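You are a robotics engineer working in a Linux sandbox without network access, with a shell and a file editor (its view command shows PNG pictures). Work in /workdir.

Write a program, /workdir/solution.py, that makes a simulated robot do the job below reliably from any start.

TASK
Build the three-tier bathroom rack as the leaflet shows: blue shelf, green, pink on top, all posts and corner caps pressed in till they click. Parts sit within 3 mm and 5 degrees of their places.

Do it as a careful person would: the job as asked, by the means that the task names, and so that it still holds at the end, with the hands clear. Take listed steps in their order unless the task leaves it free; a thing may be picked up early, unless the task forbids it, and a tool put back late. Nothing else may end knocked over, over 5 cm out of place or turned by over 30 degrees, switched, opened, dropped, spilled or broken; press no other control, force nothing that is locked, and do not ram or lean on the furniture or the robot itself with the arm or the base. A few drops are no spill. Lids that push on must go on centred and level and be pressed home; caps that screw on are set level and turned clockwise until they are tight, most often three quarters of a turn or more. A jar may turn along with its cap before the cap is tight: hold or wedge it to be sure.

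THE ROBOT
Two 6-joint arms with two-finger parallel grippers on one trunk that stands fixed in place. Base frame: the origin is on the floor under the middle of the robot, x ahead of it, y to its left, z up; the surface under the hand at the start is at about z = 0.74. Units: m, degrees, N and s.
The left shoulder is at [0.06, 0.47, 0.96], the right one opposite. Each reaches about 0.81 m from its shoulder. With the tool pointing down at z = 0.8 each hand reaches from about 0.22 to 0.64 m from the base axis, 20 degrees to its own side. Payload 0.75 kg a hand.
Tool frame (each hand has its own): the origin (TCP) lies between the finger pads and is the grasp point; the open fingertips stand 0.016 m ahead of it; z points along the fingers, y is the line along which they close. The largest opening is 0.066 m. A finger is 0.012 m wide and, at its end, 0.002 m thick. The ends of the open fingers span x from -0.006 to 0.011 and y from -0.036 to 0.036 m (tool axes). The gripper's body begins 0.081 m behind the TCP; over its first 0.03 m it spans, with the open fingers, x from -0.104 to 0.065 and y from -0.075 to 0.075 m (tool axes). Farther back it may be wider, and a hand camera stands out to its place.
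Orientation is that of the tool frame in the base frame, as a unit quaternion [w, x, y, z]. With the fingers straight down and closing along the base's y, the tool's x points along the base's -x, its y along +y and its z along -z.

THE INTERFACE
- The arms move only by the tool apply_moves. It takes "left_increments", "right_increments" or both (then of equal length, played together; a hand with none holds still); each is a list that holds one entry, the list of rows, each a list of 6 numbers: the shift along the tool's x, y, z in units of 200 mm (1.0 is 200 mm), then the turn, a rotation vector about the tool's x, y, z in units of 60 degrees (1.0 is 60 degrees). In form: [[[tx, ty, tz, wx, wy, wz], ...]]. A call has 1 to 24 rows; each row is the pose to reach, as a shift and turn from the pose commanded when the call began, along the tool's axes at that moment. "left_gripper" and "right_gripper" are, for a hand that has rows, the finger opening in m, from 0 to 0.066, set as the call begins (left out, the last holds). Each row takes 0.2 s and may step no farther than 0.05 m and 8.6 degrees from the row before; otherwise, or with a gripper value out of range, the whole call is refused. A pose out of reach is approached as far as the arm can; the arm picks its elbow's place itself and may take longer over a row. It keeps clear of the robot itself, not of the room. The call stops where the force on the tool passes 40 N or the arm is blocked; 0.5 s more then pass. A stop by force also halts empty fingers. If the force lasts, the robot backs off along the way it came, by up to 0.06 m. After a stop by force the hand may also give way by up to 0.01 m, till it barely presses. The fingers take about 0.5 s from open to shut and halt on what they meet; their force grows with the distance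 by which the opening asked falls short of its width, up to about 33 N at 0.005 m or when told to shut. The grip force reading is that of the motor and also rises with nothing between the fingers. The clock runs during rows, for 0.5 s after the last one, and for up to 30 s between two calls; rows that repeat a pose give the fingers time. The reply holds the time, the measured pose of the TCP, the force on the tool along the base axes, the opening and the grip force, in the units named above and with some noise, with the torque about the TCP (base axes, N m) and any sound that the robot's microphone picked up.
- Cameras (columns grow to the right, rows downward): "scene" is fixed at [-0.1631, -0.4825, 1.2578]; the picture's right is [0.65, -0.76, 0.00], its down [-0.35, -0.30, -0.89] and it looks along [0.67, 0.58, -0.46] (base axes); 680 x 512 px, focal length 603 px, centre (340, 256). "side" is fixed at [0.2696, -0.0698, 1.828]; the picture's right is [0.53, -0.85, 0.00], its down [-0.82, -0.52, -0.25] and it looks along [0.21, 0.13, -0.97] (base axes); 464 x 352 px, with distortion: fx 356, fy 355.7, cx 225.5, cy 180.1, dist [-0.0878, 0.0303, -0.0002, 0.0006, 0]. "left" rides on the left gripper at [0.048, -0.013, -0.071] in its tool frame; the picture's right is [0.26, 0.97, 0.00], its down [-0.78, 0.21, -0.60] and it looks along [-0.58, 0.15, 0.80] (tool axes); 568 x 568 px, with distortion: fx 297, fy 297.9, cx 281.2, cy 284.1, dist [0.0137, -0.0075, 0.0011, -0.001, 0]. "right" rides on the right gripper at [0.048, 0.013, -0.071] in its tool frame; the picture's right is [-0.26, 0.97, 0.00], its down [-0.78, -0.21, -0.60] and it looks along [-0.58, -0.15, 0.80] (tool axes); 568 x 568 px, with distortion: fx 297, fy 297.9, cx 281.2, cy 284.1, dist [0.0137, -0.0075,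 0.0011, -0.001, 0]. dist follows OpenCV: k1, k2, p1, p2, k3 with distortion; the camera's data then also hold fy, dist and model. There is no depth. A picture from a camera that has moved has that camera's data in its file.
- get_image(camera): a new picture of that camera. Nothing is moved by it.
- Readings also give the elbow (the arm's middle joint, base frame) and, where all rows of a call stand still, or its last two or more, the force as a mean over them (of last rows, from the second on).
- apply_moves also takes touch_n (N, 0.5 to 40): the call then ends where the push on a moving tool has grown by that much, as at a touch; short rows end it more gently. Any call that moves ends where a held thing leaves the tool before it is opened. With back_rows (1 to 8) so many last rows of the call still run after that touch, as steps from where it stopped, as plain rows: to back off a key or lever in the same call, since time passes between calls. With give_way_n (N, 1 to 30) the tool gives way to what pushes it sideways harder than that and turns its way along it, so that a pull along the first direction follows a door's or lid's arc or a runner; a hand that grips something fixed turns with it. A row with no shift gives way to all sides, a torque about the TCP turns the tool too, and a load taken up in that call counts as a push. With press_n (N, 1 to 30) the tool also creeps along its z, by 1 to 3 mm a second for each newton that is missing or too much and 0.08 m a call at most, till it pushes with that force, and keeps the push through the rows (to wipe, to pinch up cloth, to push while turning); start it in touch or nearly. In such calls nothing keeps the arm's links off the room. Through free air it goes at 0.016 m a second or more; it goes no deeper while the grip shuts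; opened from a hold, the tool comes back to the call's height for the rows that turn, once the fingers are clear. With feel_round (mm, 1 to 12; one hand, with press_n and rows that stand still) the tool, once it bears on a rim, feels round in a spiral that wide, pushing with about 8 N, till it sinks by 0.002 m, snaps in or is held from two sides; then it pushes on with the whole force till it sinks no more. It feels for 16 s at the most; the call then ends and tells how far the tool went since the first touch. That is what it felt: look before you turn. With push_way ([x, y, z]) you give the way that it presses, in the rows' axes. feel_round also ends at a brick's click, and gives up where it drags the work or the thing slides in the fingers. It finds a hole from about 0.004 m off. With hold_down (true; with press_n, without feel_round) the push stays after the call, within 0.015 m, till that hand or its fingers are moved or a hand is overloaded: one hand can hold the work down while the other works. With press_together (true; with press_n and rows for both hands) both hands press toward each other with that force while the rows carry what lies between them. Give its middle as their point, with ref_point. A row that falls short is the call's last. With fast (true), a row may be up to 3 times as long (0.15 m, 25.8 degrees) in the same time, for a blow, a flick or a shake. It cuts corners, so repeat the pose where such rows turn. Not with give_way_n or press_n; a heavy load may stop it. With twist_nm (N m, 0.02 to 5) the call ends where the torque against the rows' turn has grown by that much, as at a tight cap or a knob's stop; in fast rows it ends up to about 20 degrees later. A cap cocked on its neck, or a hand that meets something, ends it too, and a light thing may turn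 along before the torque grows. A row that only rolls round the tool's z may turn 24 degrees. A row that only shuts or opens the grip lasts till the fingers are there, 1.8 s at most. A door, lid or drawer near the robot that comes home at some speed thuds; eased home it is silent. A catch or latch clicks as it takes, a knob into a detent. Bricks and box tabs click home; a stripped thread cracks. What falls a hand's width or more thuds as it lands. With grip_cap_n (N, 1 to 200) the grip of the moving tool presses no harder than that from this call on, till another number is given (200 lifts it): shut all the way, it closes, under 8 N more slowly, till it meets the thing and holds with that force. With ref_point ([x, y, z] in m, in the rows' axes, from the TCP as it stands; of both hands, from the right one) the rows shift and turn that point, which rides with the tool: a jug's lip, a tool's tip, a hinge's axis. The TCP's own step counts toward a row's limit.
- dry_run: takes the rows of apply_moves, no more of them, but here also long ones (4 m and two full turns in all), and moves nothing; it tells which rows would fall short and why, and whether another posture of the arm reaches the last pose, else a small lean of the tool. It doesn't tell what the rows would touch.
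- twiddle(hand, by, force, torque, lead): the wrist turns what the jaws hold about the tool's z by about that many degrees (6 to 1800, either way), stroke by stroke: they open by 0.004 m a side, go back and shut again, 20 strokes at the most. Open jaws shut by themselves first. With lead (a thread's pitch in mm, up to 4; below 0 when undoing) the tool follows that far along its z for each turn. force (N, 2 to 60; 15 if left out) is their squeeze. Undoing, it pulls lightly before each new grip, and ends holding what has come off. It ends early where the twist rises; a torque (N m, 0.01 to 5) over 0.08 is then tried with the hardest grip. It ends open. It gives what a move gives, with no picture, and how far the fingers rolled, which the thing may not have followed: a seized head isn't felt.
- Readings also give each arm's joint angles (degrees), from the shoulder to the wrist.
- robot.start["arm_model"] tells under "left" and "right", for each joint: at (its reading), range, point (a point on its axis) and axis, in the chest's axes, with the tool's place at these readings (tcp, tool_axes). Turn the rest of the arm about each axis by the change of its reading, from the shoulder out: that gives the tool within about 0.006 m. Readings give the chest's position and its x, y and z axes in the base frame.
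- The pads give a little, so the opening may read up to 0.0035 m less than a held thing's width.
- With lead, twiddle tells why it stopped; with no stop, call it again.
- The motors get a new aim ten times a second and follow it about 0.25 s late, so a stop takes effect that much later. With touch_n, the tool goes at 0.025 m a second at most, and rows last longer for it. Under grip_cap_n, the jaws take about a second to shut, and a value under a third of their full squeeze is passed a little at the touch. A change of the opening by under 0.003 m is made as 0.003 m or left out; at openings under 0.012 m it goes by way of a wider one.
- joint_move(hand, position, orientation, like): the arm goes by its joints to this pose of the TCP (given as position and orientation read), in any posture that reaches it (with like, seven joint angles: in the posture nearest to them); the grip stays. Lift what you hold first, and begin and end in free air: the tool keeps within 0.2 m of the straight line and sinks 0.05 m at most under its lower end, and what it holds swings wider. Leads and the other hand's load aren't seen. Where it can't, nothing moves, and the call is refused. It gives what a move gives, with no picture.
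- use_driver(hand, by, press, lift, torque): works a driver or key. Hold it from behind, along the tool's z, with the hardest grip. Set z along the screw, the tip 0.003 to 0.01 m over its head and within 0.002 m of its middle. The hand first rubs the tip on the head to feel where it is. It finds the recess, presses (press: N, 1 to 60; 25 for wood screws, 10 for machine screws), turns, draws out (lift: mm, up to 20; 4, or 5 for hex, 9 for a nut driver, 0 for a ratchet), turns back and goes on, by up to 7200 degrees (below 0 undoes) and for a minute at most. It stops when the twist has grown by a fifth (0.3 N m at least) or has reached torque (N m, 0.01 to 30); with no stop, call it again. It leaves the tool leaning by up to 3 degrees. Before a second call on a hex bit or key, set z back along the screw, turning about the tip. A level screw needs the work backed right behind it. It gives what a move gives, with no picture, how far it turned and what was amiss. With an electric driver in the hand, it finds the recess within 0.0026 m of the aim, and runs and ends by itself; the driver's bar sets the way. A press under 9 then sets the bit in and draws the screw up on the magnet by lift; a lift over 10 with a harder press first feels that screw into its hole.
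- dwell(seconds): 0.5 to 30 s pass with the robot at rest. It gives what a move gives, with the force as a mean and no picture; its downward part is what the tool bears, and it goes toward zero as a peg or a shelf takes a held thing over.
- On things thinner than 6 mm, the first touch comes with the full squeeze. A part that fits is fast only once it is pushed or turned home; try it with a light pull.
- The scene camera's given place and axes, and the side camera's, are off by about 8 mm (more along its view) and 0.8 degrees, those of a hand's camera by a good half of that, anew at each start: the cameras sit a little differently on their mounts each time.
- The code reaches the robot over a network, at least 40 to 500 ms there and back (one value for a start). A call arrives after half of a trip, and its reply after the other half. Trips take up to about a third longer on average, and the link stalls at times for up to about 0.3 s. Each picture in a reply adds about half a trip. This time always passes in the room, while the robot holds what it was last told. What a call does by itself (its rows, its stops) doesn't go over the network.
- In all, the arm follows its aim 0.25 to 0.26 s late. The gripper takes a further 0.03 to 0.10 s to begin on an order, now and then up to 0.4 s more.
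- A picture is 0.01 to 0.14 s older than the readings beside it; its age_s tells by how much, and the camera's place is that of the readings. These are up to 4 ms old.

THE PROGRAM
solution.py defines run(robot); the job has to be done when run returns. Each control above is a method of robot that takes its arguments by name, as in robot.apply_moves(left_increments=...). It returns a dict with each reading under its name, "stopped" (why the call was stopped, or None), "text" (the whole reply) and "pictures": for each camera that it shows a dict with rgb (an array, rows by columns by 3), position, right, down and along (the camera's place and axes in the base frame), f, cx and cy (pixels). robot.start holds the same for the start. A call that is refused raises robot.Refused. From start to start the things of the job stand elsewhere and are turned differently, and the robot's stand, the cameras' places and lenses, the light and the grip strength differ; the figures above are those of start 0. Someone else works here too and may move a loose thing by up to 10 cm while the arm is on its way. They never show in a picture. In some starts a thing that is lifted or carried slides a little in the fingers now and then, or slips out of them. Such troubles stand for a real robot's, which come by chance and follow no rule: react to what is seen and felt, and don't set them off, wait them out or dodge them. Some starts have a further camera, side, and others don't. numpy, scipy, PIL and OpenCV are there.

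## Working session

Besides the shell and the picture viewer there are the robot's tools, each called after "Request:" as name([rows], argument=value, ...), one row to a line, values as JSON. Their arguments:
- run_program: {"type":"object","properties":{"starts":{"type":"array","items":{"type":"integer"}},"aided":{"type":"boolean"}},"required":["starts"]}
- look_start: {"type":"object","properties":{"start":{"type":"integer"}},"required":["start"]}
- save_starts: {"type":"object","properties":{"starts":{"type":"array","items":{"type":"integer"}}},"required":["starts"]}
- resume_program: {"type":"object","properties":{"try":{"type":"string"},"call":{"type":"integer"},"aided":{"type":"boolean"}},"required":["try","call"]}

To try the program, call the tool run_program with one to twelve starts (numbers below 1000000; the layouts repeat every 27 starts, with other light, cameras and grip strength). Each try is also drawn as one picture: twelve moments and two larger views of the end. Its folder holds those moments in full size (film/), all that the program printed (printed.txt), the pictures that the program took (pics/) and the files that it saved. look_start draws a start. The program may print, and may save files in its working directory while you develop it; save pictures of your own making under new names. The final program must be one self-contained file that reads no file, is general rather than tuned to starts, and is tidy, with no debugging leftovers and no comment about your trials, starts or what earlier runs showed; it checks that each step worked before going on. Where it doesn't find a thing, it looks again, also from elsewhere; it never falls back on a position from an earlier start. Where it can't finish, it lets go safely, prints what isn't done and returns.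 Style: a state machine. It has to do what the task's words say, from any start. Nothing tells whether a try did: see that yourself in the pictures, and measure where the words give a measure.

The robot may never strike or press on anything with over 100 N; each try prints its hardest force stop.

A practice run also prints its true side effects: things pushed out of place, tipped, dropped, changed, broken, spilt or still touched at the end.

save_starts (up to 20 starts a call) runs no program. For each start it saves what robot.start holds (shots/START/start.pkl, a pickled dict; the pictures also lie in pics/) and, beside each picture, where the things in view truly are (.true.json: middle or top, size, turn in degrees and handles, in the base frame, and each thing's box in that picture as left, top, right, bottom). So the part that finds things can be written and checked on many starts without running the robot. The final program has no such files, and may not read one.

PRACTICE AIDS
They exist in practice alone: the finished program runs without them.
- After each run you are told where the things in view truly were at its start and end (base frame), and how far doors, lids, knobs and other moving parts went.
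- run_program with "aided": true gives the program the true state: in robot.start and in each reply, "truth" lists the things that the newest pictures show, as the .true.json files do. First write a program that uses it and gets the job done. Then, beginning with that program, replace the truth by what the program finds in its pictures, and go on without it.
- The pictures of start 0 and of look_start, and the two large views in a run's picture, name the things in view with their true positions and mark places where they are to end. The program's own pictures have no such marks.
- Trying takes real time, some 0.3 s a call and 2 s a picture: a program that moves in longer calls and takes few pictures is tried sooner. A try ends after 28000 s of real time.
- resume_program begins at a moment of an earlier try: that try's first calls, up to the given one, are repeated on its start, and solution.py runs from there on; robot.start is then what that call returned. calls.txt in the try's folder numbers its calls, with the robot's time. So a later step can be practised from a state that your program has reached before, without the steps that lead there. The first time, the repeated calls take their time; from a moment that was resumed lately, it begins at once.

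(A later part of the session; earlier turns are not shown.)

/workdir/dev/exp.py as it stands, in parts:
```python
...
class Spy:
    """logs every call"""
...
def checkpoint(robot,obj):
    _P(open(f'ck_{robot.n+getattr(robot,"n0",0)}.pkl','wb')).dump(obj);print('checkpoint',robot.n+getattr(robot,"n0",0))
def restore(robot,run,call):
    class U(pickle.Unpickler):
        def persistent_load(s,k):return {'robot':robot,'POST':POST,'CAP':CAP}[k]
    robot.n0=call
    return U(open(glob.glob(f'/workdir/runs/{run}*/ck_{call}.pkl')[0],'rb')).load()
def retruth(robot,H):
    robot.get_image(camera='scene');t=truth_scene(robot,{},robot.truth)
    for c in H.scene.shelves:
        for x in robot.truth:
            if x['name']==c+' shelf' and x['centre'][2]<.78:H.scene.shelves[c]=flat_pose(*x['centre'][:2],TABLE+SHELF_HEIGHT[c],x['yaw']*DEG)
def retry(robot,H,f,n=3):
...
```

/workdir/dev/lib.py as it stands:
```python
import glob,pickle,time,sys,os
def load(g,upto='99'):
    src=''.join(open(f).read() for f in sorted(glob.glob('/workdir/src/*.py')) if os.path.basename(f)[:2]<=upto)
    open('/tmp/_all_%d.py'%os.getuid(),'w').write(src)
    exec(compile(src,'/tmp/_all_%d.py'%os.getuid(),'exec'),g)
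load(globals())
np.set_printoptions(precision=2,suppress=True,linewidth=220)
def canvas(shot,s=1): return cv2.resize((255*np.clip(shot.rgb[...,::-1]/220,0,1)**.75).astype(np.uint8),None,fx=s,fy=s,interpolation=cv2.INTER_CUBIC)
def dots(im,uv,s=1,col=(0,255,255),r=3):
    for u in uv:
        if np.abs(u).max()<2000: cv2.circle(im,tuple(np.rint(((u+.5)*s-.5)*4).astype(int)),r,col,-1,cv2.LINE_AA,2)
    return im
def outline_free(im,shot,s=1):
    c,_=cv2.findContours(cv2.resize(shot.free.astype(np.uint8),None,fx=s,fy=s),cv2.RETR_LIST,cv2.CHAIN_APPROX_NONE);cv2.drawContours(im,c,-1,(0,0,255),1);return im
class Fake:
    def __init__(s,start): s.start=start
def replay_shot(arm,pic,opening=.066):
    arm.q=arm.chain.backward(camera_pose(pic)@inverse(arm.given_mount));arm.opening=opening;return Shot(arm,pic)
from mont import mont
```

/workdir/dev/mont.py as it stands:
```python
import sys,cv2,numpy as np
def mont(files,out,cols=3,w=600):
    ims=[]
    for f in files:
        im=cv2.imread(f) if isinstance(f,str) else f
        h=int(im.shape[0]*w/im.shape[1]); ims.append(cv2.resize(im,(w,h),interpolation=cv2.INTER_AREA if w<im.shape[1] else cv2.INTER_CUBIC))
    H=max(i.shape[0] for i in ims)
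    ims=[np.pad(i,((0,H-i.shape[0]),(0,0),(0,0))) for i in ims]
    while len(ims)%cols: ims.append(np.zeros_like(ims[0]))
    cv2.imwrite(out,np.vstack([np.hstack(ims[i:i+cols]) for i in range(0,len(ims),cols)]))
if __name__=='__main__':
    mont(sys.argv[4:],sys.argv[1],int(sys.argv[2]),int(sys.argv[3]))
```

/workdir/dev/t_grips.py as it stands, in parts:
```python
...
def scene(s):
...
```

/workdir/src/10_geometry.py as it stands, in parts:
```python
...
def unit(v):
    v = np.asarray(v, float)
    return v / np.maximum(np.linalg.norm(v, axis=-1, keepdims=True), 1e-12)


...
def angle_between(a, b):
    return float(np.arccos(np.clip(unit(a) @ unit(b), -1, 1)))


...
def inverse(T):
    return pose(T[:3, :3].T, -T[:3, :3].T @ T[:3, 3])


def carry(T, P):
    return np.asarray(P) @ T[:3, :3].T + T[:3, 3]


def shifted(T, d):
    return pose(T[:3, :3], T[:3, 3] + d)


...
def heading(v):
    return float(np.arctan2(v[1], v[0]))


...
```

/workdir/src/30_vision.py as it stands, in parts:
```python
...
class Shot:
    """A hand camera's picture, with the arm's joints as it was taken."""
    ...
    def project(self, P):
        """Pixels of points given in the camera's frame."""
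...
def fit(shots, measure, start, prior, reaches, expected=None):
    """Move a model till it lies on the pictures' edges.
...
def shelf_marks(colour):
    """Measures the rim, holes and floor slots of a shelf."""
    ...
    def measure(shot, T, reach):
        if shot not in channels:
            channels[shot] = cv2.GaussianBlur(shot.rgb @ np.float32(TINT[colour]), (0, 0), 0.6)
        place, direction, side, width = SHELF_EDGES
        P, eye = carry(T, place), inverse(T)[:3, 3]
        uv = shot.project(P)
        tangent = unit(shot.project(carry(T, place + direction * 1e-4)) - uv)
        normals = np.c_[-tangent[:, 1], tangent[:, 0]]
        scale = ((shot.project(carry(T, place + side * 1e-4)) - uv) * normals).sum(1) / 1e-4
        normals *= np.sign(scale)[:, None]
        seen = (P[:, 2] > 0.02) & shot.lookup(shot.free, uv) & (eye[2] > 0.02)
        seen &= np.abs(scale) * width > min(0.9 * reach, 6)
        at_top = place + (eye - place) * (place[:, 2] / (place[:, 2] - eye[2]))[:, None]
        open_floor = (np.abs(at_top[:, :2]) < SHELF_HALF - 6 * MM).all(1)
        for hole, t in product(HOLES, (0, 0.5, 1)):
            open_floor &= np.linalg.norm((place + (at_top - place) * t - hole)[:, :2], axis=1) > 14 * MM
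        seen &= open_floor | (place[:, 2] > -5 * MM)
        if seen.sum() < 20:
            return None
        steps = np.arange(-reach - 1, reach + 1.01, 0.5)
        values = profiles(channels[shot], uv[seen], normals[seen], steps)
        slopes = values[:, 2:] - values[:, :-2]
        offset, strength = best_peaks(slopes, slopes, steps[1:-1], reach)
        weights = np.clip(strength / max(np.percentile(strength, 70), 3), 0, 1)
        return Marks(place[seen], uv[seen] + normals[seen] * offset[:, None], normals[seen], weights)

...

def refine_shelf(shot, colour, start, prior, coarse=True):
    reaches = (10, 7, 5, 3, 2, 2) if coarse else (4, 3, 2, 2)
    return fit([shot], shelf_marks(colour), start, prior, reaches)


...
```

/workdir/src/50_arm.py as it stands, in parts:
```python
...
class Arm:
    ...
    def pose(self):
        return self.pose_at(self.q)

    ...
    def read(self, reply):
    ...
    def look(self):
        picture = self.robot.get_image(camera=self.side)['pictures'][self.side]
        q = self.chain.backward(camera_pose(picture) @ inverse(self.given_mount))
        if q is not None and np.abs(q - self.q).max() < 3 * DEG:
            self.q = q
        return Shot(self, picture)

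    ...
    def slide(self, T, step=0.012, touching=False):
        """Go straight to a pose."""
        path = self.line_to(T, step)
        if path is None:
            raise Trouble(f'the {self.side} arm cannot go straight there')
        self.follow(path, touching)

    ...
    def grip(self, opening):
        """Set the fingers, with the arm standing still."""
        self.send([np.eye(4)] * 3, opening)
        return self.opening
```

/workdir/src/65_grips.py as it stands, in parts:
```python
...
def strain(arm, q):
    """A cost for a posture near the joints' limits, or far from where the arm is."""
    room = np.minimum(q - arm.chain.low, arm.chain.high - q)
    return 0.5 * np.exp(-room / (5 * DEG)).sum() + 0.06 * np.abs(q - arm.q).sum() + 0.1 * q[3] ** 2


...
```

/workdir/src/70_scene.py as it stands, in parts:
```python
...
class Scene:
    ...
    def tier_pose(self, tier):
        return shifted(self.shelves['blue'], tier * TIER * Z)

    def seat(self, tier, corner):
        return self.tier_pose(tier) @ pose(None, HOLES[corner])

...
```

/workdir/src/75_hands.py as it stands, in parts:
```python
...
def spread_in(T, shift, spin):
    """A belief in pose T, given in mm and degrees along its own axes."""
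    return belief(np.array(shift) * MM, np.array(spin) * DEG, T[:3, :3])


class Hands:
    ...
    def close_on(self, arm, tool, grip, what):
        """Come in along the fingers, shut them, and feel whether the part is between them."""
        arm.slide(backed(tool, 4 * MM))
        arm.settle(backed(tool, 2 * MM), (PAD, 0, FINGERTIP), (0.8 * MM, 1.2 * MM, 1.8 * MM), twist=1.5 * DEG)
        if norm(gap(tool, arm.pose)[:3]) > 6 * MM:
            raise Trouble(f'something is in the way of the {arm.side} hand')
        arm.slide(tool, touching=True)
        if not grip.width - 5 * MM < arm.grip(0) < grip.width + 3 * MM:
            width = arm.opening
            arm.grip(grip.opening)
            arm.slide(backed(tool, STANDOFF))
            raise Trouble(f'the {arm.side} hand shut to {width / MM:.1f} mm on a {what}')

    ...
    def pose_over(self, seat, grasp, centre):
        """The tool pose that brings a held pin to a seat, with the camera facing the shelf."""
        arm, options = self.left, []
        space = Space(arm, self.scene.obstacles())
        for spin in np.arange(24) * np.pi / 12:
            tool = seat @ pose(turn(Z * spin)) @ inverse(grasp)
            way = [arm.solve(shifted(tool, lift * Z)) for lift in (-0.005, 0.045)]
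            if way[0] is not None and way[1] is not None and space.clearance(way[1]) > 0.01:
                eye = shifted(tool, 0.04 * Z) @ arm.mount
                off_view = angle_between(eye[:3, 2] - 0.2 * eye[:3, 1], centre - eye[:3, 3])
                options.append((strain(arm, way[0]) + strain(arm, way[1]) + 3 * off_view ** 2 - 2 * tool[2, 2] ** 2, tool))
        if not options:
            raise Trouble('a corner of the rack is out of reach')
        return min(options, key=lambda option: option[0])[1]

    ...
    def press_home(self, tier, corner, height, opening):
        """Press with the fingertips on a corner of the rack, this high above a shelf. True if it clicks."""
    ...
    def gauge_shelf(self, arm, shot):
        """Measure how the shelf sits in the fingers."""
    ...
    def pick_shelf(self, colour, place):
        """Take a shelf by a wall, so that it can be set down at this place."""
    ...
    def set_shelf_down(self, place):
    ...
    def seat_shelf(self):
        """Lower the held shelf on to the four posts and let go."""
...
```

View /workdir/runs/018_start4/film.png

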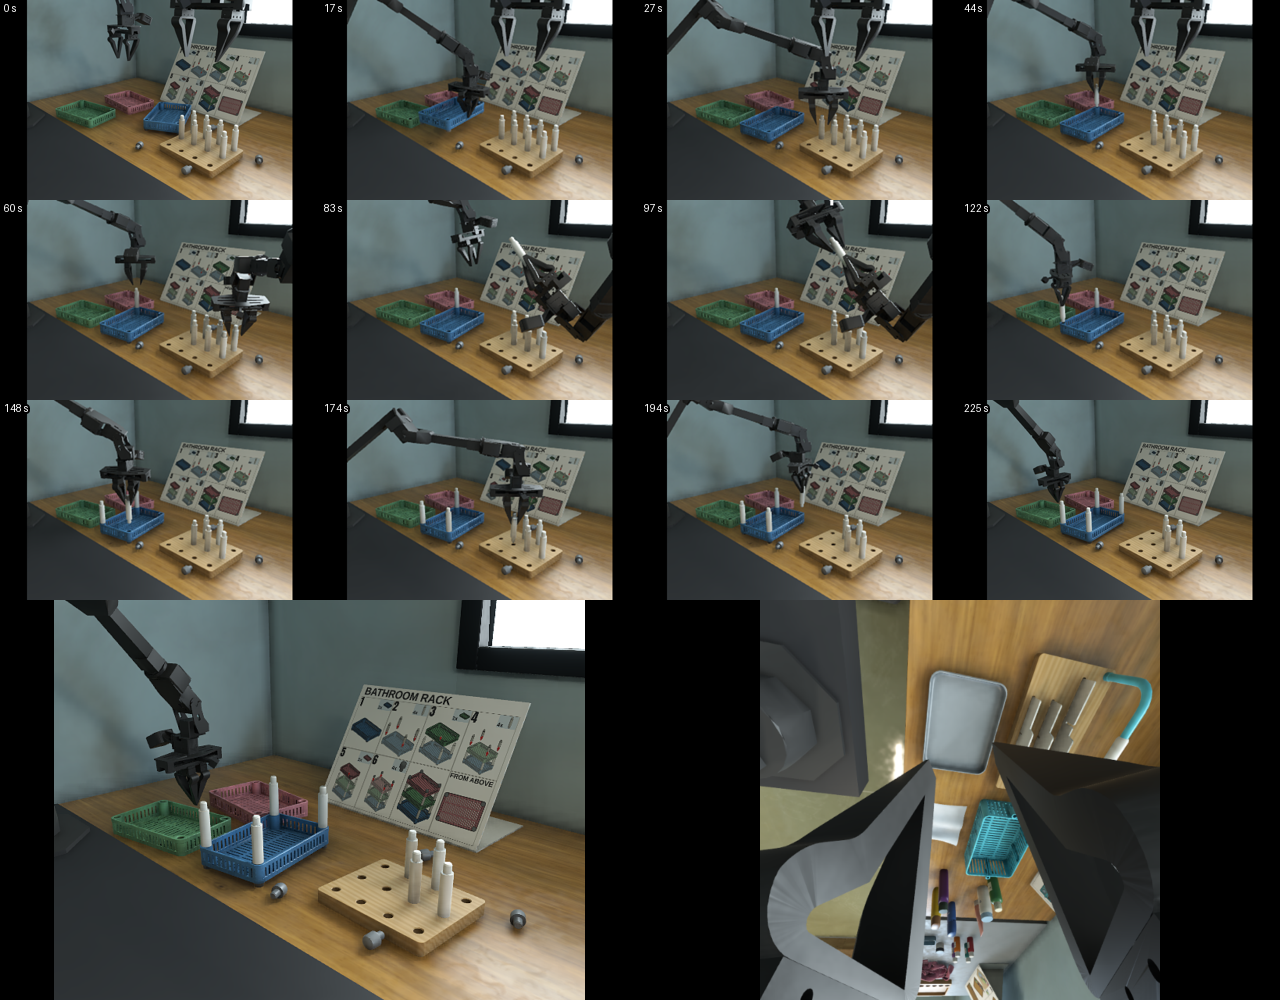

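```bash
cd /workdir/runs/018_start4 && python3 ../../dev/mont.py /workdir/v/m.png 2 900 d010_gauge.jpg d011_tier.jpg
```

```text
(no output)
```

View /workdir/v/m.png

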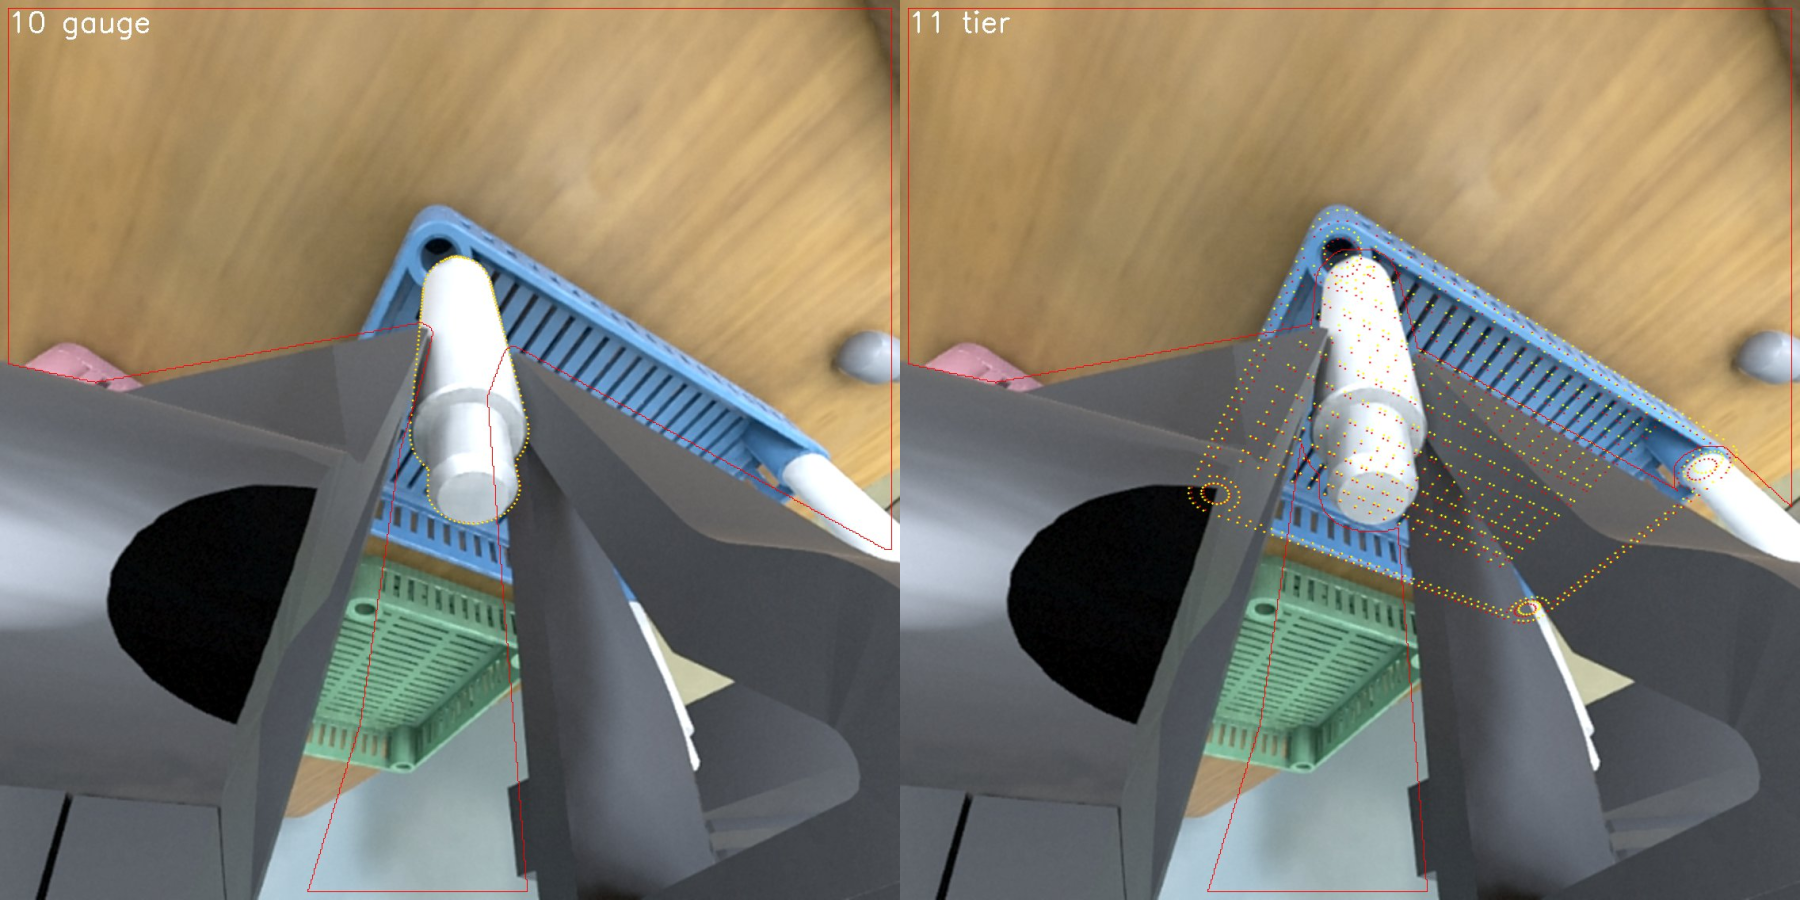

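```bash
cd /workdir/runs/018_start4 && python3 -c "
import cv2
im=cv2.imread('d011_tier.jpg')[220:620,420:1136]
cv2.imwrite('/workdir/v/m.png',cv2.resize(im,None,fx=2.4,fy=2.4,interpolation=cv2.INTER_CUBIC))"
```

```text
(no output)
```

View /workdir/v/m.png

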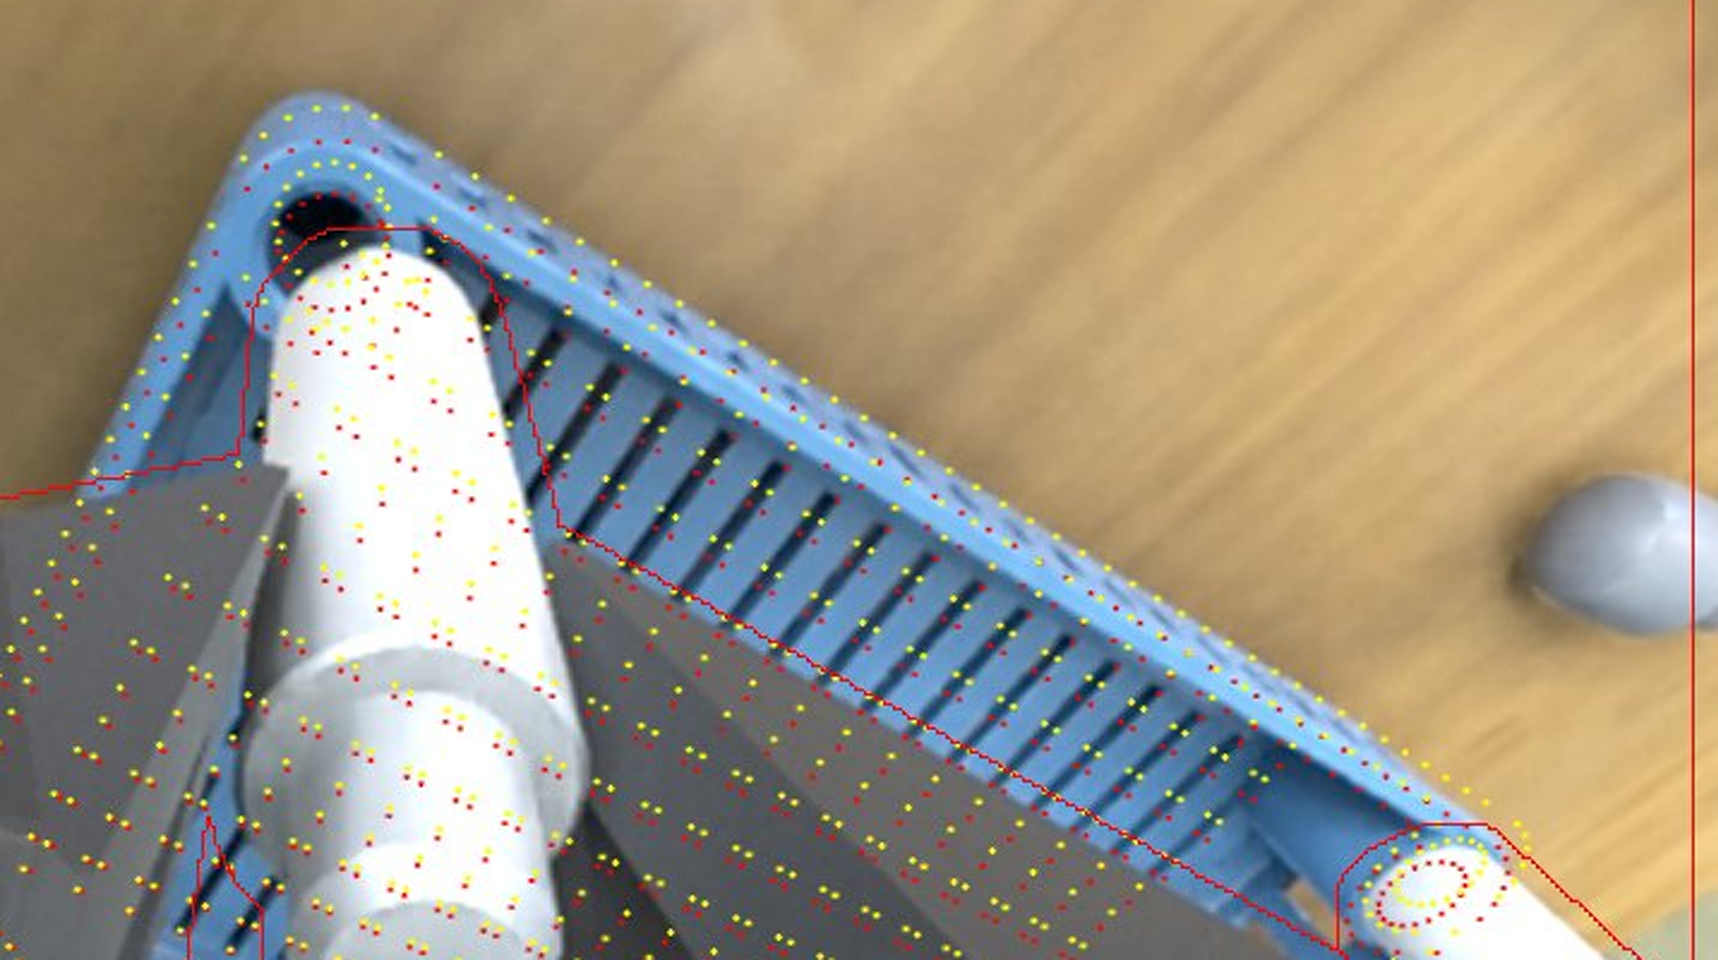

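```bash
cd /workdir && python3 - <<'E'
p='src/30_vision.py';s=open(p).read()
s=s.replace("""        seen &= open_floor | (place[:, 2] > -5 * MM)
""","""        seen &= open_floor | (place[:, 2] > -5 * MM)
        # Where a wall's outside shows as a narrow strip, its foot would be taken for the rim.
        strip = ((uv - shot.project(carry(T, place - 0.032 * Z + 0.6 * MM * side))) * normals).sum(1)
        seen &= (width < 20 * MM) | (strip < 0.5) | (strip > 2 * reach + 2)
""")
s=s.replace('''def refine_shelf(shot, colour, start, prior, coarse=True):
    reaches = (10, 7, 5, 3, 2, 2) if coarse else (4, 3, 2, 2)
    return fit([shot], shelf_marks(colour), start, prior, reaches)
''','''def refine_shelf(shot, colour, start, prior):
    measure = shelf_marks(colour)
    return max((fit([shot], measure, start, prior, reaches) for reaches in ((4, 3, 2, 2), (10, 7, 5, 3, 2, 2))),
               key=lambda found: found.hits)
''')
open(p,'w').write(s)
p='dev/lib.py';s=open(p).read()
s+='''
def load_debug(f):
    d=pickle.load(open(f,'rb'));s=Shot.__new__(Shot)
    s.rgb=np.float32(d['rgb']);s.eye=d['eye'];s.tool=d['tool'];s.focal=d['focal'];s.centre=d['centre'];s.dist=d['dist'];s.opening=d['opening']
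    s.free=np.unpackbits(d['free'])[:s.rgb.shape[0]*s.rgb.shape[1]].reshape(s.rgb.shape[:2])>0
    class A:calibrated=True;mount=inverse(d['tool'])@d['eye'];side=d['side']
    s.arm=A;return s,d
'''
open(p,'w').write(s)
E
cat > dev/t_dbg.py <<'E'
from lib import *
for f in sorted(sum([glob.glob(a) for a in sys.argv[1:]],[])):
    s,d=load_debug(f)
    if d['what'] not in COLOURS:continue
    E=d['expected'];t=time.time()
    r=refine_shelf(s,d['what'],E,spread_in(E,(10,10,3),(1,1,3)))
    print(f[-26:],d['tag'],f'{r.share:.2f} {r.hits:.0f}',r.pose[:3,3]*1000,'tilt',r.pose[:2,2]/DEG,'yaw %.2f'%(heading(r.pose[:3,0])/DEG),'old',d['found'][:3,3]*1000,'%.2f'%(time.time()-t))
E
python3 dev/t_dbg.py 'runs/017*/d*.pkl' 'runs/018*/d*.pkl'
```

```text
runs/017_start4/d001.pkl shelf 0.13 33 [567.41 257.66 780.68] tilt [-0.18  0.18] yaw 25.54 old [567.5  257.58 780.59] 0.04
runs/017_start4/d002.pkl shelf 0.77 281 [518.56 291.15 782.14] tilt [ 0.12 -0.14] yaw 33.41 old [518.56 291.16 782.14] 0.03
runs/017_start4/d003.pkl held 0.64 74 [516.1  293.45 805.27] tilt [ 0.71 -0.53] yaw 33.08 old [516.09 293.45 805.27] 0.02
runs/017_start4/d004.pkl held 0.60 72 [430.37 310.04 823.56] tilt [-0.58  0.51] yaw 9.63 old [430.37 310.05 823.56] 0.02
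runs/017_start4/d008.pkl tier 0.78 137 [431.32 310.06 781.91] tilt [ 0.12 -0.23] yaw 9.77 old [431.43 310.08 782.13] 0.03
runs/018_start4/d003.pkl tier 0.70 183 [431.61 309.88 782.03] tilt [ 0.  -0.1] yaw 9.91 old [431.6  309.87 782.03] 0.02
runs/018_start4/d007.pkl tier 0.72 146 [431.54 309.84 782.44] tilt [0.08 0.24] yaw 9.89 old [431.54 309.81 782.47] 0.02
runs/018_start4/d011.pkl tier 0.75 137 [432.36 309.7  781.9 ] tilt [-0.09  0.09] yaw 10.29 old [433.69 306.51 784.21] 0.02
runs/018_start4/d013.pkl tier 0.76 148 [432.41 309.51 782.11] tilt [-0.12  0.07] yaw 10.26 old [433.44 306.13 783.9 ] 0.02
runs/018_start4/d015.pkl tier 0.77 144 [432.79 309.26 782.23] tilt [-0.1   0.07] yaw 10.24 old [433.89 305.85 784.07] 0.02
runs/018_start4/d017.pkl tier 0.76 135 [432.68 309.57 782.23] tilt [-0.09  0.03] yaw 10.25 old [433.9  306.22 784.34] 0.02
runs/018_start4/d019.pkl tier 0.74 114 [432.86 309.23 782.24] tilt [-0.13  0.07] yaw 10.28 old [433.97 306.12 784.48] 0.02
runs/018_start4/d020.pkl shelf 0.78 284 [368.16 535.44 774.28] tilt [ 0.05 -0.01] yaw 100.16 old [368.16 535.43 774.28] 0.03
```

```bash
cd /workdir && python3 - <<'E'
p='src/75_hands.py';s=open(p).read()
s=s.replace("""                eye = shifted(tool, 0.04 * Z) @ arm.mount
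                off_view = angle_between(eye[:3, 2] - 0.2 * eye[:3, 1], centre - eye[:3, 3])
                options.append((strain(arm, way[0]) + strain(arm, way[1]) + 3 * off_view ** 2 - 2 * tool[2, 2] ** 2, tool))
""","""                facing = unit(centre - seat[:3, 3]) @ tool[:3, 0]
                options.append((strain(arm, way[0]) + strain(arm, way[1]) - min(facing, 0.6), tool))
""")
s=s.replace("with the camera facing the shelf","with the camera over the shelf")
open(p,'w').write(s)
E
cat > solution.py <<'E'
import sys;sys.path.insert(0,'/workdir/dev')
from exp import *
def run(robot):
    robot=Spy(robot);robot.quiet=False
    H=restore(robot,'018',138);sc=H.scene;L=H.left
    for k in range(6):
        T=sc.shelves['green']
        try:
            H.pick_shelf('green',T)
            L.slide(shifted(L.pose,.05*Z));H.gauge_shelf(L,L.look())
            H.set_shelf_down(T)
        except Trouble as e:
            print('TROUBLE',e);L.load=None;L.grip(.03);L.slide(shifted(L.pose,.05*Z));sc.shelves['green']=T;retruth(robot,H)
E
```

```text
(no output)
```

Request:
resume_program(try="018_start4", call=138, aided=true)

```text
start 4: the program ran to its end; ended at 316 s after 89 calls; force stops 0; side effects: none; picture: runs/019_start4/film.png
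truly, at the start (base frame, m): blue shelf middle [0.563, 0.258, 0.761], turned 27.0 degrees; green shelf middle [0.364, 0.536, 0.757], turned 100.0 degrees; pink shelf middle [0.576, 0.52, 0.757], turned 84.0 degrees; rack post middle [0.514, 0.103, 0.795], turned 87.0 degrees; rack post middle [0.511, 0.051, 0.795], turned 87.0 degrees; rack post middle [0.508, -0.001, 0.795], turned 87.0 degrees; rack post middle [0.506, -0.053, 0.795], turned 87.0 degrees; rack post middle [0.456, 0.106, 0.795], turned 87.0 degrees; rack post middle [0.453, 0.054, 0.795], turned 87.0 degrees; rack post middle [0.451, 0.002, 0.795], turned 87.0 degrees; rack post middle [0.448, -0.05, 0.795], turned 87.0 degrees; corner cap middle [0.525, -0.123, 0.751], turned -154.0 degrees; corner cap middle [0.345, -0.007, 0.751], turned -92.0 degrees; corner cap middle [0.62, 0.092, 0.751], turned -26.0 degrees; corner cap middle [0.341, 0.182, 0.751], turned -161.0 degrees; post stand middle [0.452, 0.028, 0.751], turned -93.0 degrees
truly, at the end (base frame, m): 
 288.1 rows 3 p [425.3 550.  765.1] F [2.6, 1.1, 5.3] w 0.0022 30.5 {'left_gripper': 0.0} 
   # 65 l t 289.9 rows 5 p [425.7 550.3 795.3] F [-1.3, 0.6, -6.8] w 0.0022 30.0  
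  [18] held green share 0.69 hits 83 moved(tool) [0.88 1.5  0.52] [ 0.19 -0.13  0.21] in tool [ 2.73 69.11 -8.68]
   # 67 l t 291.8 rows 6 p [425.6 550.3 845.3] F [-1.8, 0.1, -7.1] w 0.0022 29.6  
  [19] held green share 0.66 hits 80 moved(tool) [0.04 0.12 0.25] [ 0.05 -0.15  0.08] in tool [ 2.77 69.23 -8.43]
   # 69 l t 293.4 rows 4 p [426.  551.  804.5] F [1.9, -0.1, 1.8] w 0.0022 30.1  
  [20] held green share 0.66 hits 81 moved(tool) [-0.05 -0.04 -0.03] [ 0.16  0.12 -0.05] in tool [ 2.72 69.19 -8.45]
   # 71 l t 295.6 rows 7 p [426.3 550.8 764.6] F [-0.9, -0.6, 13.0] w 0.0022 29.8  
   # 72 l t 297.1 rows 3 p [424.1 550.2 760.5] F [-4.0, -0.7, 3.1] w 0.0204 0.0 {'left_gripper': 0.020200000000000003} 
   # 73 l t 298.7 rows 5 p [425.1 551.  806.3] F [-1.0, -0.7, -5.5] w 0.0204 0.1  
   # 74 l t 300.0 rows 3 p [427.4 551.2 821.3] F [-0.9, -0.9, -5.7] w 0.0244 0.1 {'left_gripper': 0.024} 
  [21] shelf green share 0.78 hits 289 moved(tool) [-1.03  0.27  0.03] [-0.03  0.02  0.09] in tool [ 2.77 70.15 47.32]
   # 76 l t 302.0 rows 6 p [425.1 551.7 770.1] F [2.8, 1.3, 2.9] w 0.0244 0.0  
   # 77 l t 302.9 rows 2 p [424.6 551.2 767.7] F [0.3, 0.5, 3.9] w 0.0244 0.1  
   # 78 l t 303.9 rows 2 p [426.5 551.9 768.2] F [-7.3, -1.5, 2.3] w 0.0244 0.1  
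   # 79 l t 304.9 rows 2 p [425.4 552.  765.9] F [2.1, -0.3, 4.2] w 0.0244 0.1  
   # 80 l t 306.1 rows 3 p [425.1 552.  765.4] F [3.7, -0.7, 11.0] w 0.0022 30.0 {'left_gripper': 0.0} 
   # 81 l t 307.7 rows 5 p [424.6 551.9 795.2] F [-0.9, -1.0, -6.2] w 0.0022 29.9  
  [22] held green share 0.69 hits 80 moved(tool) [0.66 0.93 0.41] [ 0.31 -0.18  0.13] in tool [ 4.11 69.07 -8.21]
   # 83 l t 309.7 rows 6 p [424.4 552.  844.2] F [-1.0, -0.7, -6.1] w 0.0022 30.4  
  [23] held green share 0.66 hits 77 moved(tool) [0.07 0.14 0.32] [ 0.02 -0.16  0.03] in tool [ 4.18 69.21 -7.89]
   # 85 l t 311.2 rows 4 p [426.  551.9 805.8] F [2.3, 0.2, 2.1] w 0.0022 30.2  
  [24] held green share 0.67 hits 78 moved(tool) [-0.03 -0.01 -0.02] [ 0.12  0.1  -0.06] in tool [ 4.15 69.2  -7.91]
   # 87 l t 313.4 rows 7 p [426.8 552.7 765.4] F [-0.5, 1.4, 13.9] w 0.0022 29.8  
   # 88 l t 314.8 rows 3 p [425.2 552.4 761.7] F [-0.3, 0.0, 2.4] w 0.0202 0.1 {'left_gripper': 0.020200000000000003} 
   # 89 l t 316.4 rows 5 p [427.1 553.7 808. ] F [0.6, 0.4, -6.3] w 0.0202 0.0
```

```bash
cd /workdir && cut -c1-200 runs/019_start4/printed.txt | head -120
```

```text
   # 1 l t 217.2 rows 21 p [427.  549.2 820.3] F [2.6, 0.1, 4.7] w 0.0244 0.0 {'left_gripper': 0.024} 
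  [1] shelf green share 0.78 hits 285 moved(tool) [ 1.41 -4.04  0.07] [-0.01 -0.02 -0.14] in tool [ 2.35 65.49 46.23]
   # 3 l t 219.3 rows 6 p [431.  548.1 769.6] F [-6.2, -0.3, 2.5] w 0.0244 0.1  
   # 4 l t 220.3 rows 2 p [431.3 550.4 768.5] F [-4.5, -0.6, 2.6] w 0.0244 0.1  
   # 5 l t 221.2 rows 2 p [430.2 550.1 766. ] F [3.1, 0.6, 3.2] w 0.0244 0.0  
   # 6 l t 222.6 rows 3 p [429.9 550.1 765.6] F [-3.2, -2.1, 4.8] w 0.0022 30.2 {'left_gripper': 0.0} 
   # 7 l t 224.2 rows 5 p [430.  550.6 796.6] F [-0.3, -0.9, -6.8] w 0.0022 30.1  
  [2] held green share 0.68 hits 82 moved(tool) [0.56 0.92 0.29] [ 0.22 -0.12  0.09] in tool [ 3.36 69.11 -7.96]
   # 9 l t 226.2 rows 6 p [428.9 550.3 845.8] F [-1.3, -0.1, -7.8] w 0.0022 30.4  
  [3] held green share 0.63 hits 78 moved(tool) [0.05 0.05 0.18] [ 0.03 -0.18  0.11] in tool [ 3.41 69.16 -7.78]
   # 11 l t 227.7 rows 4 p [426.3 551.2 804.4] F [2.9, -0.3, 2.4] w 0.0022 29.5  
  [4] held green share 0.66 hits 82 moved(tool) [-0.09  0.03  0.05] [ 0.1   0.15 -0.06] in tool [ 3.32 69.19 -7.72]
   # 13 l t 229.9 rows 7 p [425.4 551.7 765.7] F [-2.4, 1.7, 12.3] w 0.0022 30.1  
   # 14 l t 231.3 rows 3 p [423.6 551.2 761.8] F [-3.9, -0.9, 3.1] w 0.0204 0.0 {'left_gripper': 0.020200000000000003} 
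   # 15 l t 232.9 rows 5 p [425.2 551.3 808.8] F [-1.9, -0.7, -4.6] w 0.0204 0.1  
   # 16 l t 234.1 rows 3 p [426.5 549.8 821.3] F [7.1, 2.1, -3.9] w 0.0244 0.0 {'left_gripper': 0.024} 
  [5] shelf green share 0.77 hits 288 moved(tool) [-1.4   0.98 -0.1 ] [-0.02  0.04  0.1 ] in tool [ 1.59 69.64 47.36]
   # 18 l t 236.1 rows 6 p [424.2 552.5 768.9] F [0.3, -0.7, 2.9] w 0.0244 0.0  
   # 19 l t 237.2 rows 2 p [425.2 551.9 768.9] F [-7.7, -1.8, 2.4] w 0.0244 0.0  
   # 20 l t 238.2 rows 2 p [425.4 552.3 766.2] F [-4.8, -1.7, 2.8] w 0.0244 0.1  
   # 21 l t 239.5 rows 3 p [425.8 552.3 765.8] F [-6.1, -2.6, 3.7] w 0.0022 29.9 {'left_gripper': 0.0} 
   # 22 l t 241.1 rows 5 p [425.6 552.5 796.1] F [-1.7, -0.5, -6.7] w 0.0022 30.0  
  [6] held green share 0.72 hits 86 moved(tool) [ 0.58 -0.55  0.59] [ 0.31 -0.15  0.07] in tool [ 3.84 69.11 -7.79]
   # 24 l t 243.1 rows 6 p [426.7 552.9 846. ] F [1.5, -0.1, -5.9] w 0.0022 30.4  
  [7] held green share 0.68 hits 82 moved(tool) [0.1  0.12 0.28] [ 0.04 -0.28  0.08] in tool [ 3.94 69.22 -7.51]
   # 26 l t 244.7 rows 4 p [426.  551.9 805.2] F [3.5, 0.8, 1.7] w 0.0022 30.1  
  [8] held green share 0.68 hits 81 moved(tool) [-0.08 -0.02 -0.03] [ 0.13  0.19 -0.07] in tool [ 3.86 69.2  -7.54]
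   # 28 l t 246.8 rows 7 p [425.3 551.7 765.6] F [-4.0, -0.9, 13.8] w 0.0022 30.1  
   # 29 l t 248.2 rows 3 p [424.9 552.1 762.6] F [0.6, 0.5, 3.6] w 0.0204 0.1 {'left_gripper': 0.020200000000000003} 
   # 30 l t 249.8 rows 5 p [426.  551.7 808.2] F [-0.8, -0.9, -5.8] w 0.0204 0.0  
   # 31 l t 251.0 rows 3 p [426.6 551.3 820.9] F [-0.4, -0.7, -5.7] w 0.0244 0.0 {'left_gripper': 0.024} 
  [9] shelf green share 0.77 hits 285 moved(tool) [-0.68  1.04 -0.02] [-0.07 -0.03 -0.01] in tool [ 2.94 70.02 46.97]
   # 33 l t 253.0 rows 6 p [424.7 551.7 768.8] F [2.6, 0.6, 4.1] w 0.0244 0.1  
   # 34 l t 254.0 rows 2 p [426.7 551.6 765.6] F [-2.8, -1.8, 2.0] w 0.0244 0.0  
   # 35 l t 255.4 rows 3 p [426.9 551.9 765.3] F [-6.7, -1.9, 2.9] w 0.0022 30.3 {'left_gripper': 0.0} 
   # 36 l t 256.9 rows 5 p [427.6 552.2 795.8] F [-0.8, -0.3, -7.5] w 0.0022 29.6  
  [10] held green share 0.69 hits 81 moved(tool) [ 0.53 -1.58  0.45] [ 0.4  -0.13  0.09] in tool [ 3.78 69.11 -8.25]
   # 38 l t 258.9 rows 6 p [427.6 552.1 845. ] F [-2.0, -1.5, -6.7] w 0.0022 30.3  
  [11] held green share 0.66 hits 77 moved(tool) [0.09 0.14 0.3 ] [ 0.01 -0.2   0.04] in tool [ 3.87 69.24 -7.94]
   # 40 l t 260.6 rows 4 p [425.9 550.8 805.4] F [3.2, 0.4, 2.8] w 0.0022 30.1  
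  [12] held green share 0.66 hits 78 moved(tool) [-0.03 -0.09 -0.11] [ 0.18  0.14 -0.03] in tool [ 3.85 69.15 -8.06]
   # 42 l t 262.8 rows 7 p [427.9 552.2 765.2] F [-5.7, -2.0, 9.1] w 0.0022 30.0  
   # 43 l t 264.2 rows 3 p [427.5 551.9 763.2] F [-5.8, -2.1, 3.0] w 0.0202 0.2 {'left_gripper': 0.020200000000000003} 
   # 44 l t 265.8 rows 5 p [428.1 552.6 809.4] F [-1.6, -0.2, -6.8] w 0.0202 0.0  
   # 45 l t 267.0 rows 3 p [427.2 549.9 821.5] F [7.9, 1.3, -3.4] w 0.0242 0.2 {'left_gripper': 0.024} 
  [13] shelf green share 0.78 hits 285 moved(tool) [-1.37 -1.73 -0.1 ] [-0.02  0.01  0.47] in tool [ 1.7  67.96 47.37]
   # 47 l t 269.0 rows 6 p [427.2 552.2 769.5] F [2.4, -0.1, 3.6] w 0.0242 0.0  
   # 48 l t 269.9 rows 2 p [427.1 552.3 765.3] F [3.0, 1.3, 3.6] w 0.0242 0.1  
   # 49 l t 271.3 rows 3 p [426.9 552.2 765. ] F [-2.6, 0.4, 5.1] w 0.0022 30.1 {'left_gripper': 0.0} 
   # 50 l t 272.9 rows 5 p [427.6 551.6 794.5] F [-1.1, 0.0, -7.4] w 0.0022 29.9  
  [14] held green share 0.70 hits 81 moved(tool) [0.21 1.03 0.3 ] [ 0.19 -0.14  0.31] in tool [ 3.73 69.07 -8.7 ]
   # 52 l t 274.9 rows 6 p [427.3 551.7 844. ] F [-0.2, 0.0, -7.2] w 0.0022 29.6  
  [15] held green share 0.63 hits 74 moved(tool) [-0.    0.16  0.32] [ 0.   -0.14  0.06] in tool [ 3.72 69.23 -8.38]
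   # 54 l t 276.4 rows 4 p [425.7 551.9 804.5] F [2.5, 0.4, 2.5] w 0.0022 29.7  
  [16] held green share 0.68 hits 80 moved(tool) [-0.04 -0.05 -0.09] [ 0.14  0.14 -0.04] in tool [ 3.68 69.18 -8.47]
   # 56 l t 278.6 rows 7 p [426.6 551.6 764.6] F [-3.3, 0.0, 13.2] w 0.0022 30.0  
   # 57 l t 280.0 rows 3 p [425.  551.5 761. ] F [-3.1, -1.1, 3.0] w 0.0202 0.2 {'left_gripper': 0.020200000000000003} 
   # 58 l t 281.6 rows 5 p [425.9 551.5 807.1] F [-1.8, 0.0, -6.4] w 0.0202 0.1  
   # 59 l t 282.8 rows 3 p [425.6 550.  820.6] F [5.2, 1.5, -3.9] w 0.0242 0.0 {'left_gripper': 0.024} 
  [17] shelf green share 0.79 hits 289 moved(tool) [-0.83 -0.27 -0.22] [-0.03 -0.01  0.16] in tool [ 2.3  67.48 47.01]
   # 61 l t 284.8 rows 6 p [427.1 552.1 769.5] F [1.8, -0.6, 3.7] w 0.0242 0.1  
   # 62 l t 285.8 rows 2 p [426.2 551.6 768.1] F [0.9, 0.2, 2.7] w 0.0242 0.0  
   # 63 l t 286.7 rows 2 p [425.5 551.1 765.1] F [3.7, 1.3, 2.6] w 0.0242 0.1  
   # 64 l t 288.1 rows 3 p [425.3 550.  765.1] F [2.6, 1.1, 5.3] w 0.0022 30.5 {'left_gripper': 0.0} 
   # 65 l t 289.9 rows 5 p [425.7 550.3 795.3] F [-1.3, 0.6, -6.8] w 0.0022 30.0  
  [18] held green share 0.69 hits 83 moved(tool) [0.88 1.5  0.52] [ 0.19 -0.13  0.21] in tool [ 2.73 69.11 -8.68]
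   # 67 l t 291.8 rows 6 p [425.6 550.3 845.3] F [-1.8, 0.1, -7.1] w 0.0022 29.6  
  [19] held green share 0.66 hits 80 moved(tool) [0.04 0.12 0.25] [ 0.05 -0.15  0.08] in tool [ 2.77 69.23 -8.43]
   # 69 l t 293.4 rows 4 p [426.  551.  804.5] F [1.9, -0.1, 1.8] w 0.0022 30.1  
  [20] held green share 0.66 hits 81 moved(tool) [-0.05 -0.04 -0.03] [ 0.16  0.12 -0.05] in tool [ 2.72 69.19 -8.45]
   # 71 l t 295.6 rows 7 p [426.3 550.8 764.6] F [-0.9, -0.6, 13.0] w 0.0022 29.8  
   # 72 l t 297.1 rows 3 p [424.1 550.2 760.5] F [-4.0, -0.7, 3.1] w 0.0204 0.0 {'left_gripper': 0.020200000000000003} 
   # 73 l t 298.7 rows 5 p [425.1 551.  806.3] F [-1.0, -0.7, -5.5] w 0.0204 0.1  
   # 74 l t 300.0 rows 3 p [427.4 551.2 821.3] F [-0.9, -0.9, -5.7] w 0.0244 0.1 {'left_gripper': 0.024} 
  [21] shelf green share 0.78 hits 289 moved(tool) [-1.03  0.27  0.03] [-0.03  0.02  0.09] in tool [ 2.77 70.15 47.32]
   # 76 l t 302.0 rows 6 p [425.1 551.7 770.1] F [2.8, 1.3, 2.9] w 0.0244 0.0  
   # 77 l t 302.9 rows 2 p [424.6 551.2 767.7] F [0.3, 0.5, 3.9] w 0.0244 0.1  
   # 78 l t 303.9 rows 2 p [426.5 551.9 768.2] F [-7.3, -1.5, 2.3] w 0.0244 0.1  
   # 79 l t 304.9 rows 2 p [425.4 552.  765.9] F [2.1, -0.3, 4.2] w 0.0244 0.1  
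   # 80 l t 306.1 rows 3 p [425.1 552.  765.4] F [3.7, -0.7, 11.0] w 0.0022 30.0 {'left_gripper': 0.0} 
   # 81 l t 307.7 rows 5 p [424.6 551.9 795.2] F [-0.9, -1.0, -6.2] w 0.0022 29.9  
  [22] held green share 0.69 hits 80 moved(tool) [0.66 0.93 0.41] [ 0.31 -0.18  0.13] in tool [ 4.11 69.07 -8.21]
   # 83 l t 309.7 rows 6 p [424.4 552.  844.2] F [-1.0, -0.7, -6.1] w 0.0022 30.4  
  [23] held green share 0.66 hits 77 moved(tool) [0.07 0.14 0.32] [ 0.02 -0.16  0.03] in tool [ 4.18 69.21 -7.89]
   # 85 l t 311.2 rows 4 p [426.  551.9 805.8] F [2.3, 0.2, 2.1] w 0.0022 30.2  
  [24] held green share 0.67 hits 78 moved(tool) [-0.03 -0.01 -0.02] [ 0.12  0.1  -0.06] in tool [ 4.15 69.2  -7.91]
   # 87 l t 313.4 rows 7 p [426.8 552.7 765.4] F [-0.5, 1.4, 13.9] w 0.0022 29.8  
   # 88 l t 314.8 rows 3 p [425.2 552.4 761.7] F [-0.3, 0.0, 2.4] w 0.0202 0.1 {'left_gripper': 0.020200000000000003} 
   # 89 l t 316.4 rows 5 p [427.1 553.7 808. ] F [0.6, 0.4, -6.3] w 0.0202 0.0  
```

```bash
cd /workdir && python3 - <<'E'
p='src/75_hands.py';s=open(p).read()
s=s.replace("if not grip.width - 5 * MM < arm.grip(0) < grip.width + 3 * MM:","if not max(grip.width - 5 * MM, 0.8 * MM) < arm.grip(0) < grip.width + 3 * MM:")
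open(p,'w').write(s)
E
cat > solution.py <<'E'
import sys;sys.path.insert(0,'/workdir/dev')
from exp import *
def run(robot):
    robot=Spy(robot);robot.quiet=False
    H=restore(robot,'018',138);sc=H.scene;L=H.left
    retry(robot,H,lambda:H.pick_shelf('green',H.scene.tier_pose(1)));checkpoint(robot,H)
    H.seat_shelf();checkpoint(robot,H)
    for k in (0,2,1,3):print('corner',k,H.press_home(1,k,0,.015))
    checkpoint(robot,H);robot.get_image(camera='scene')
E
```

```text
(no output)
```

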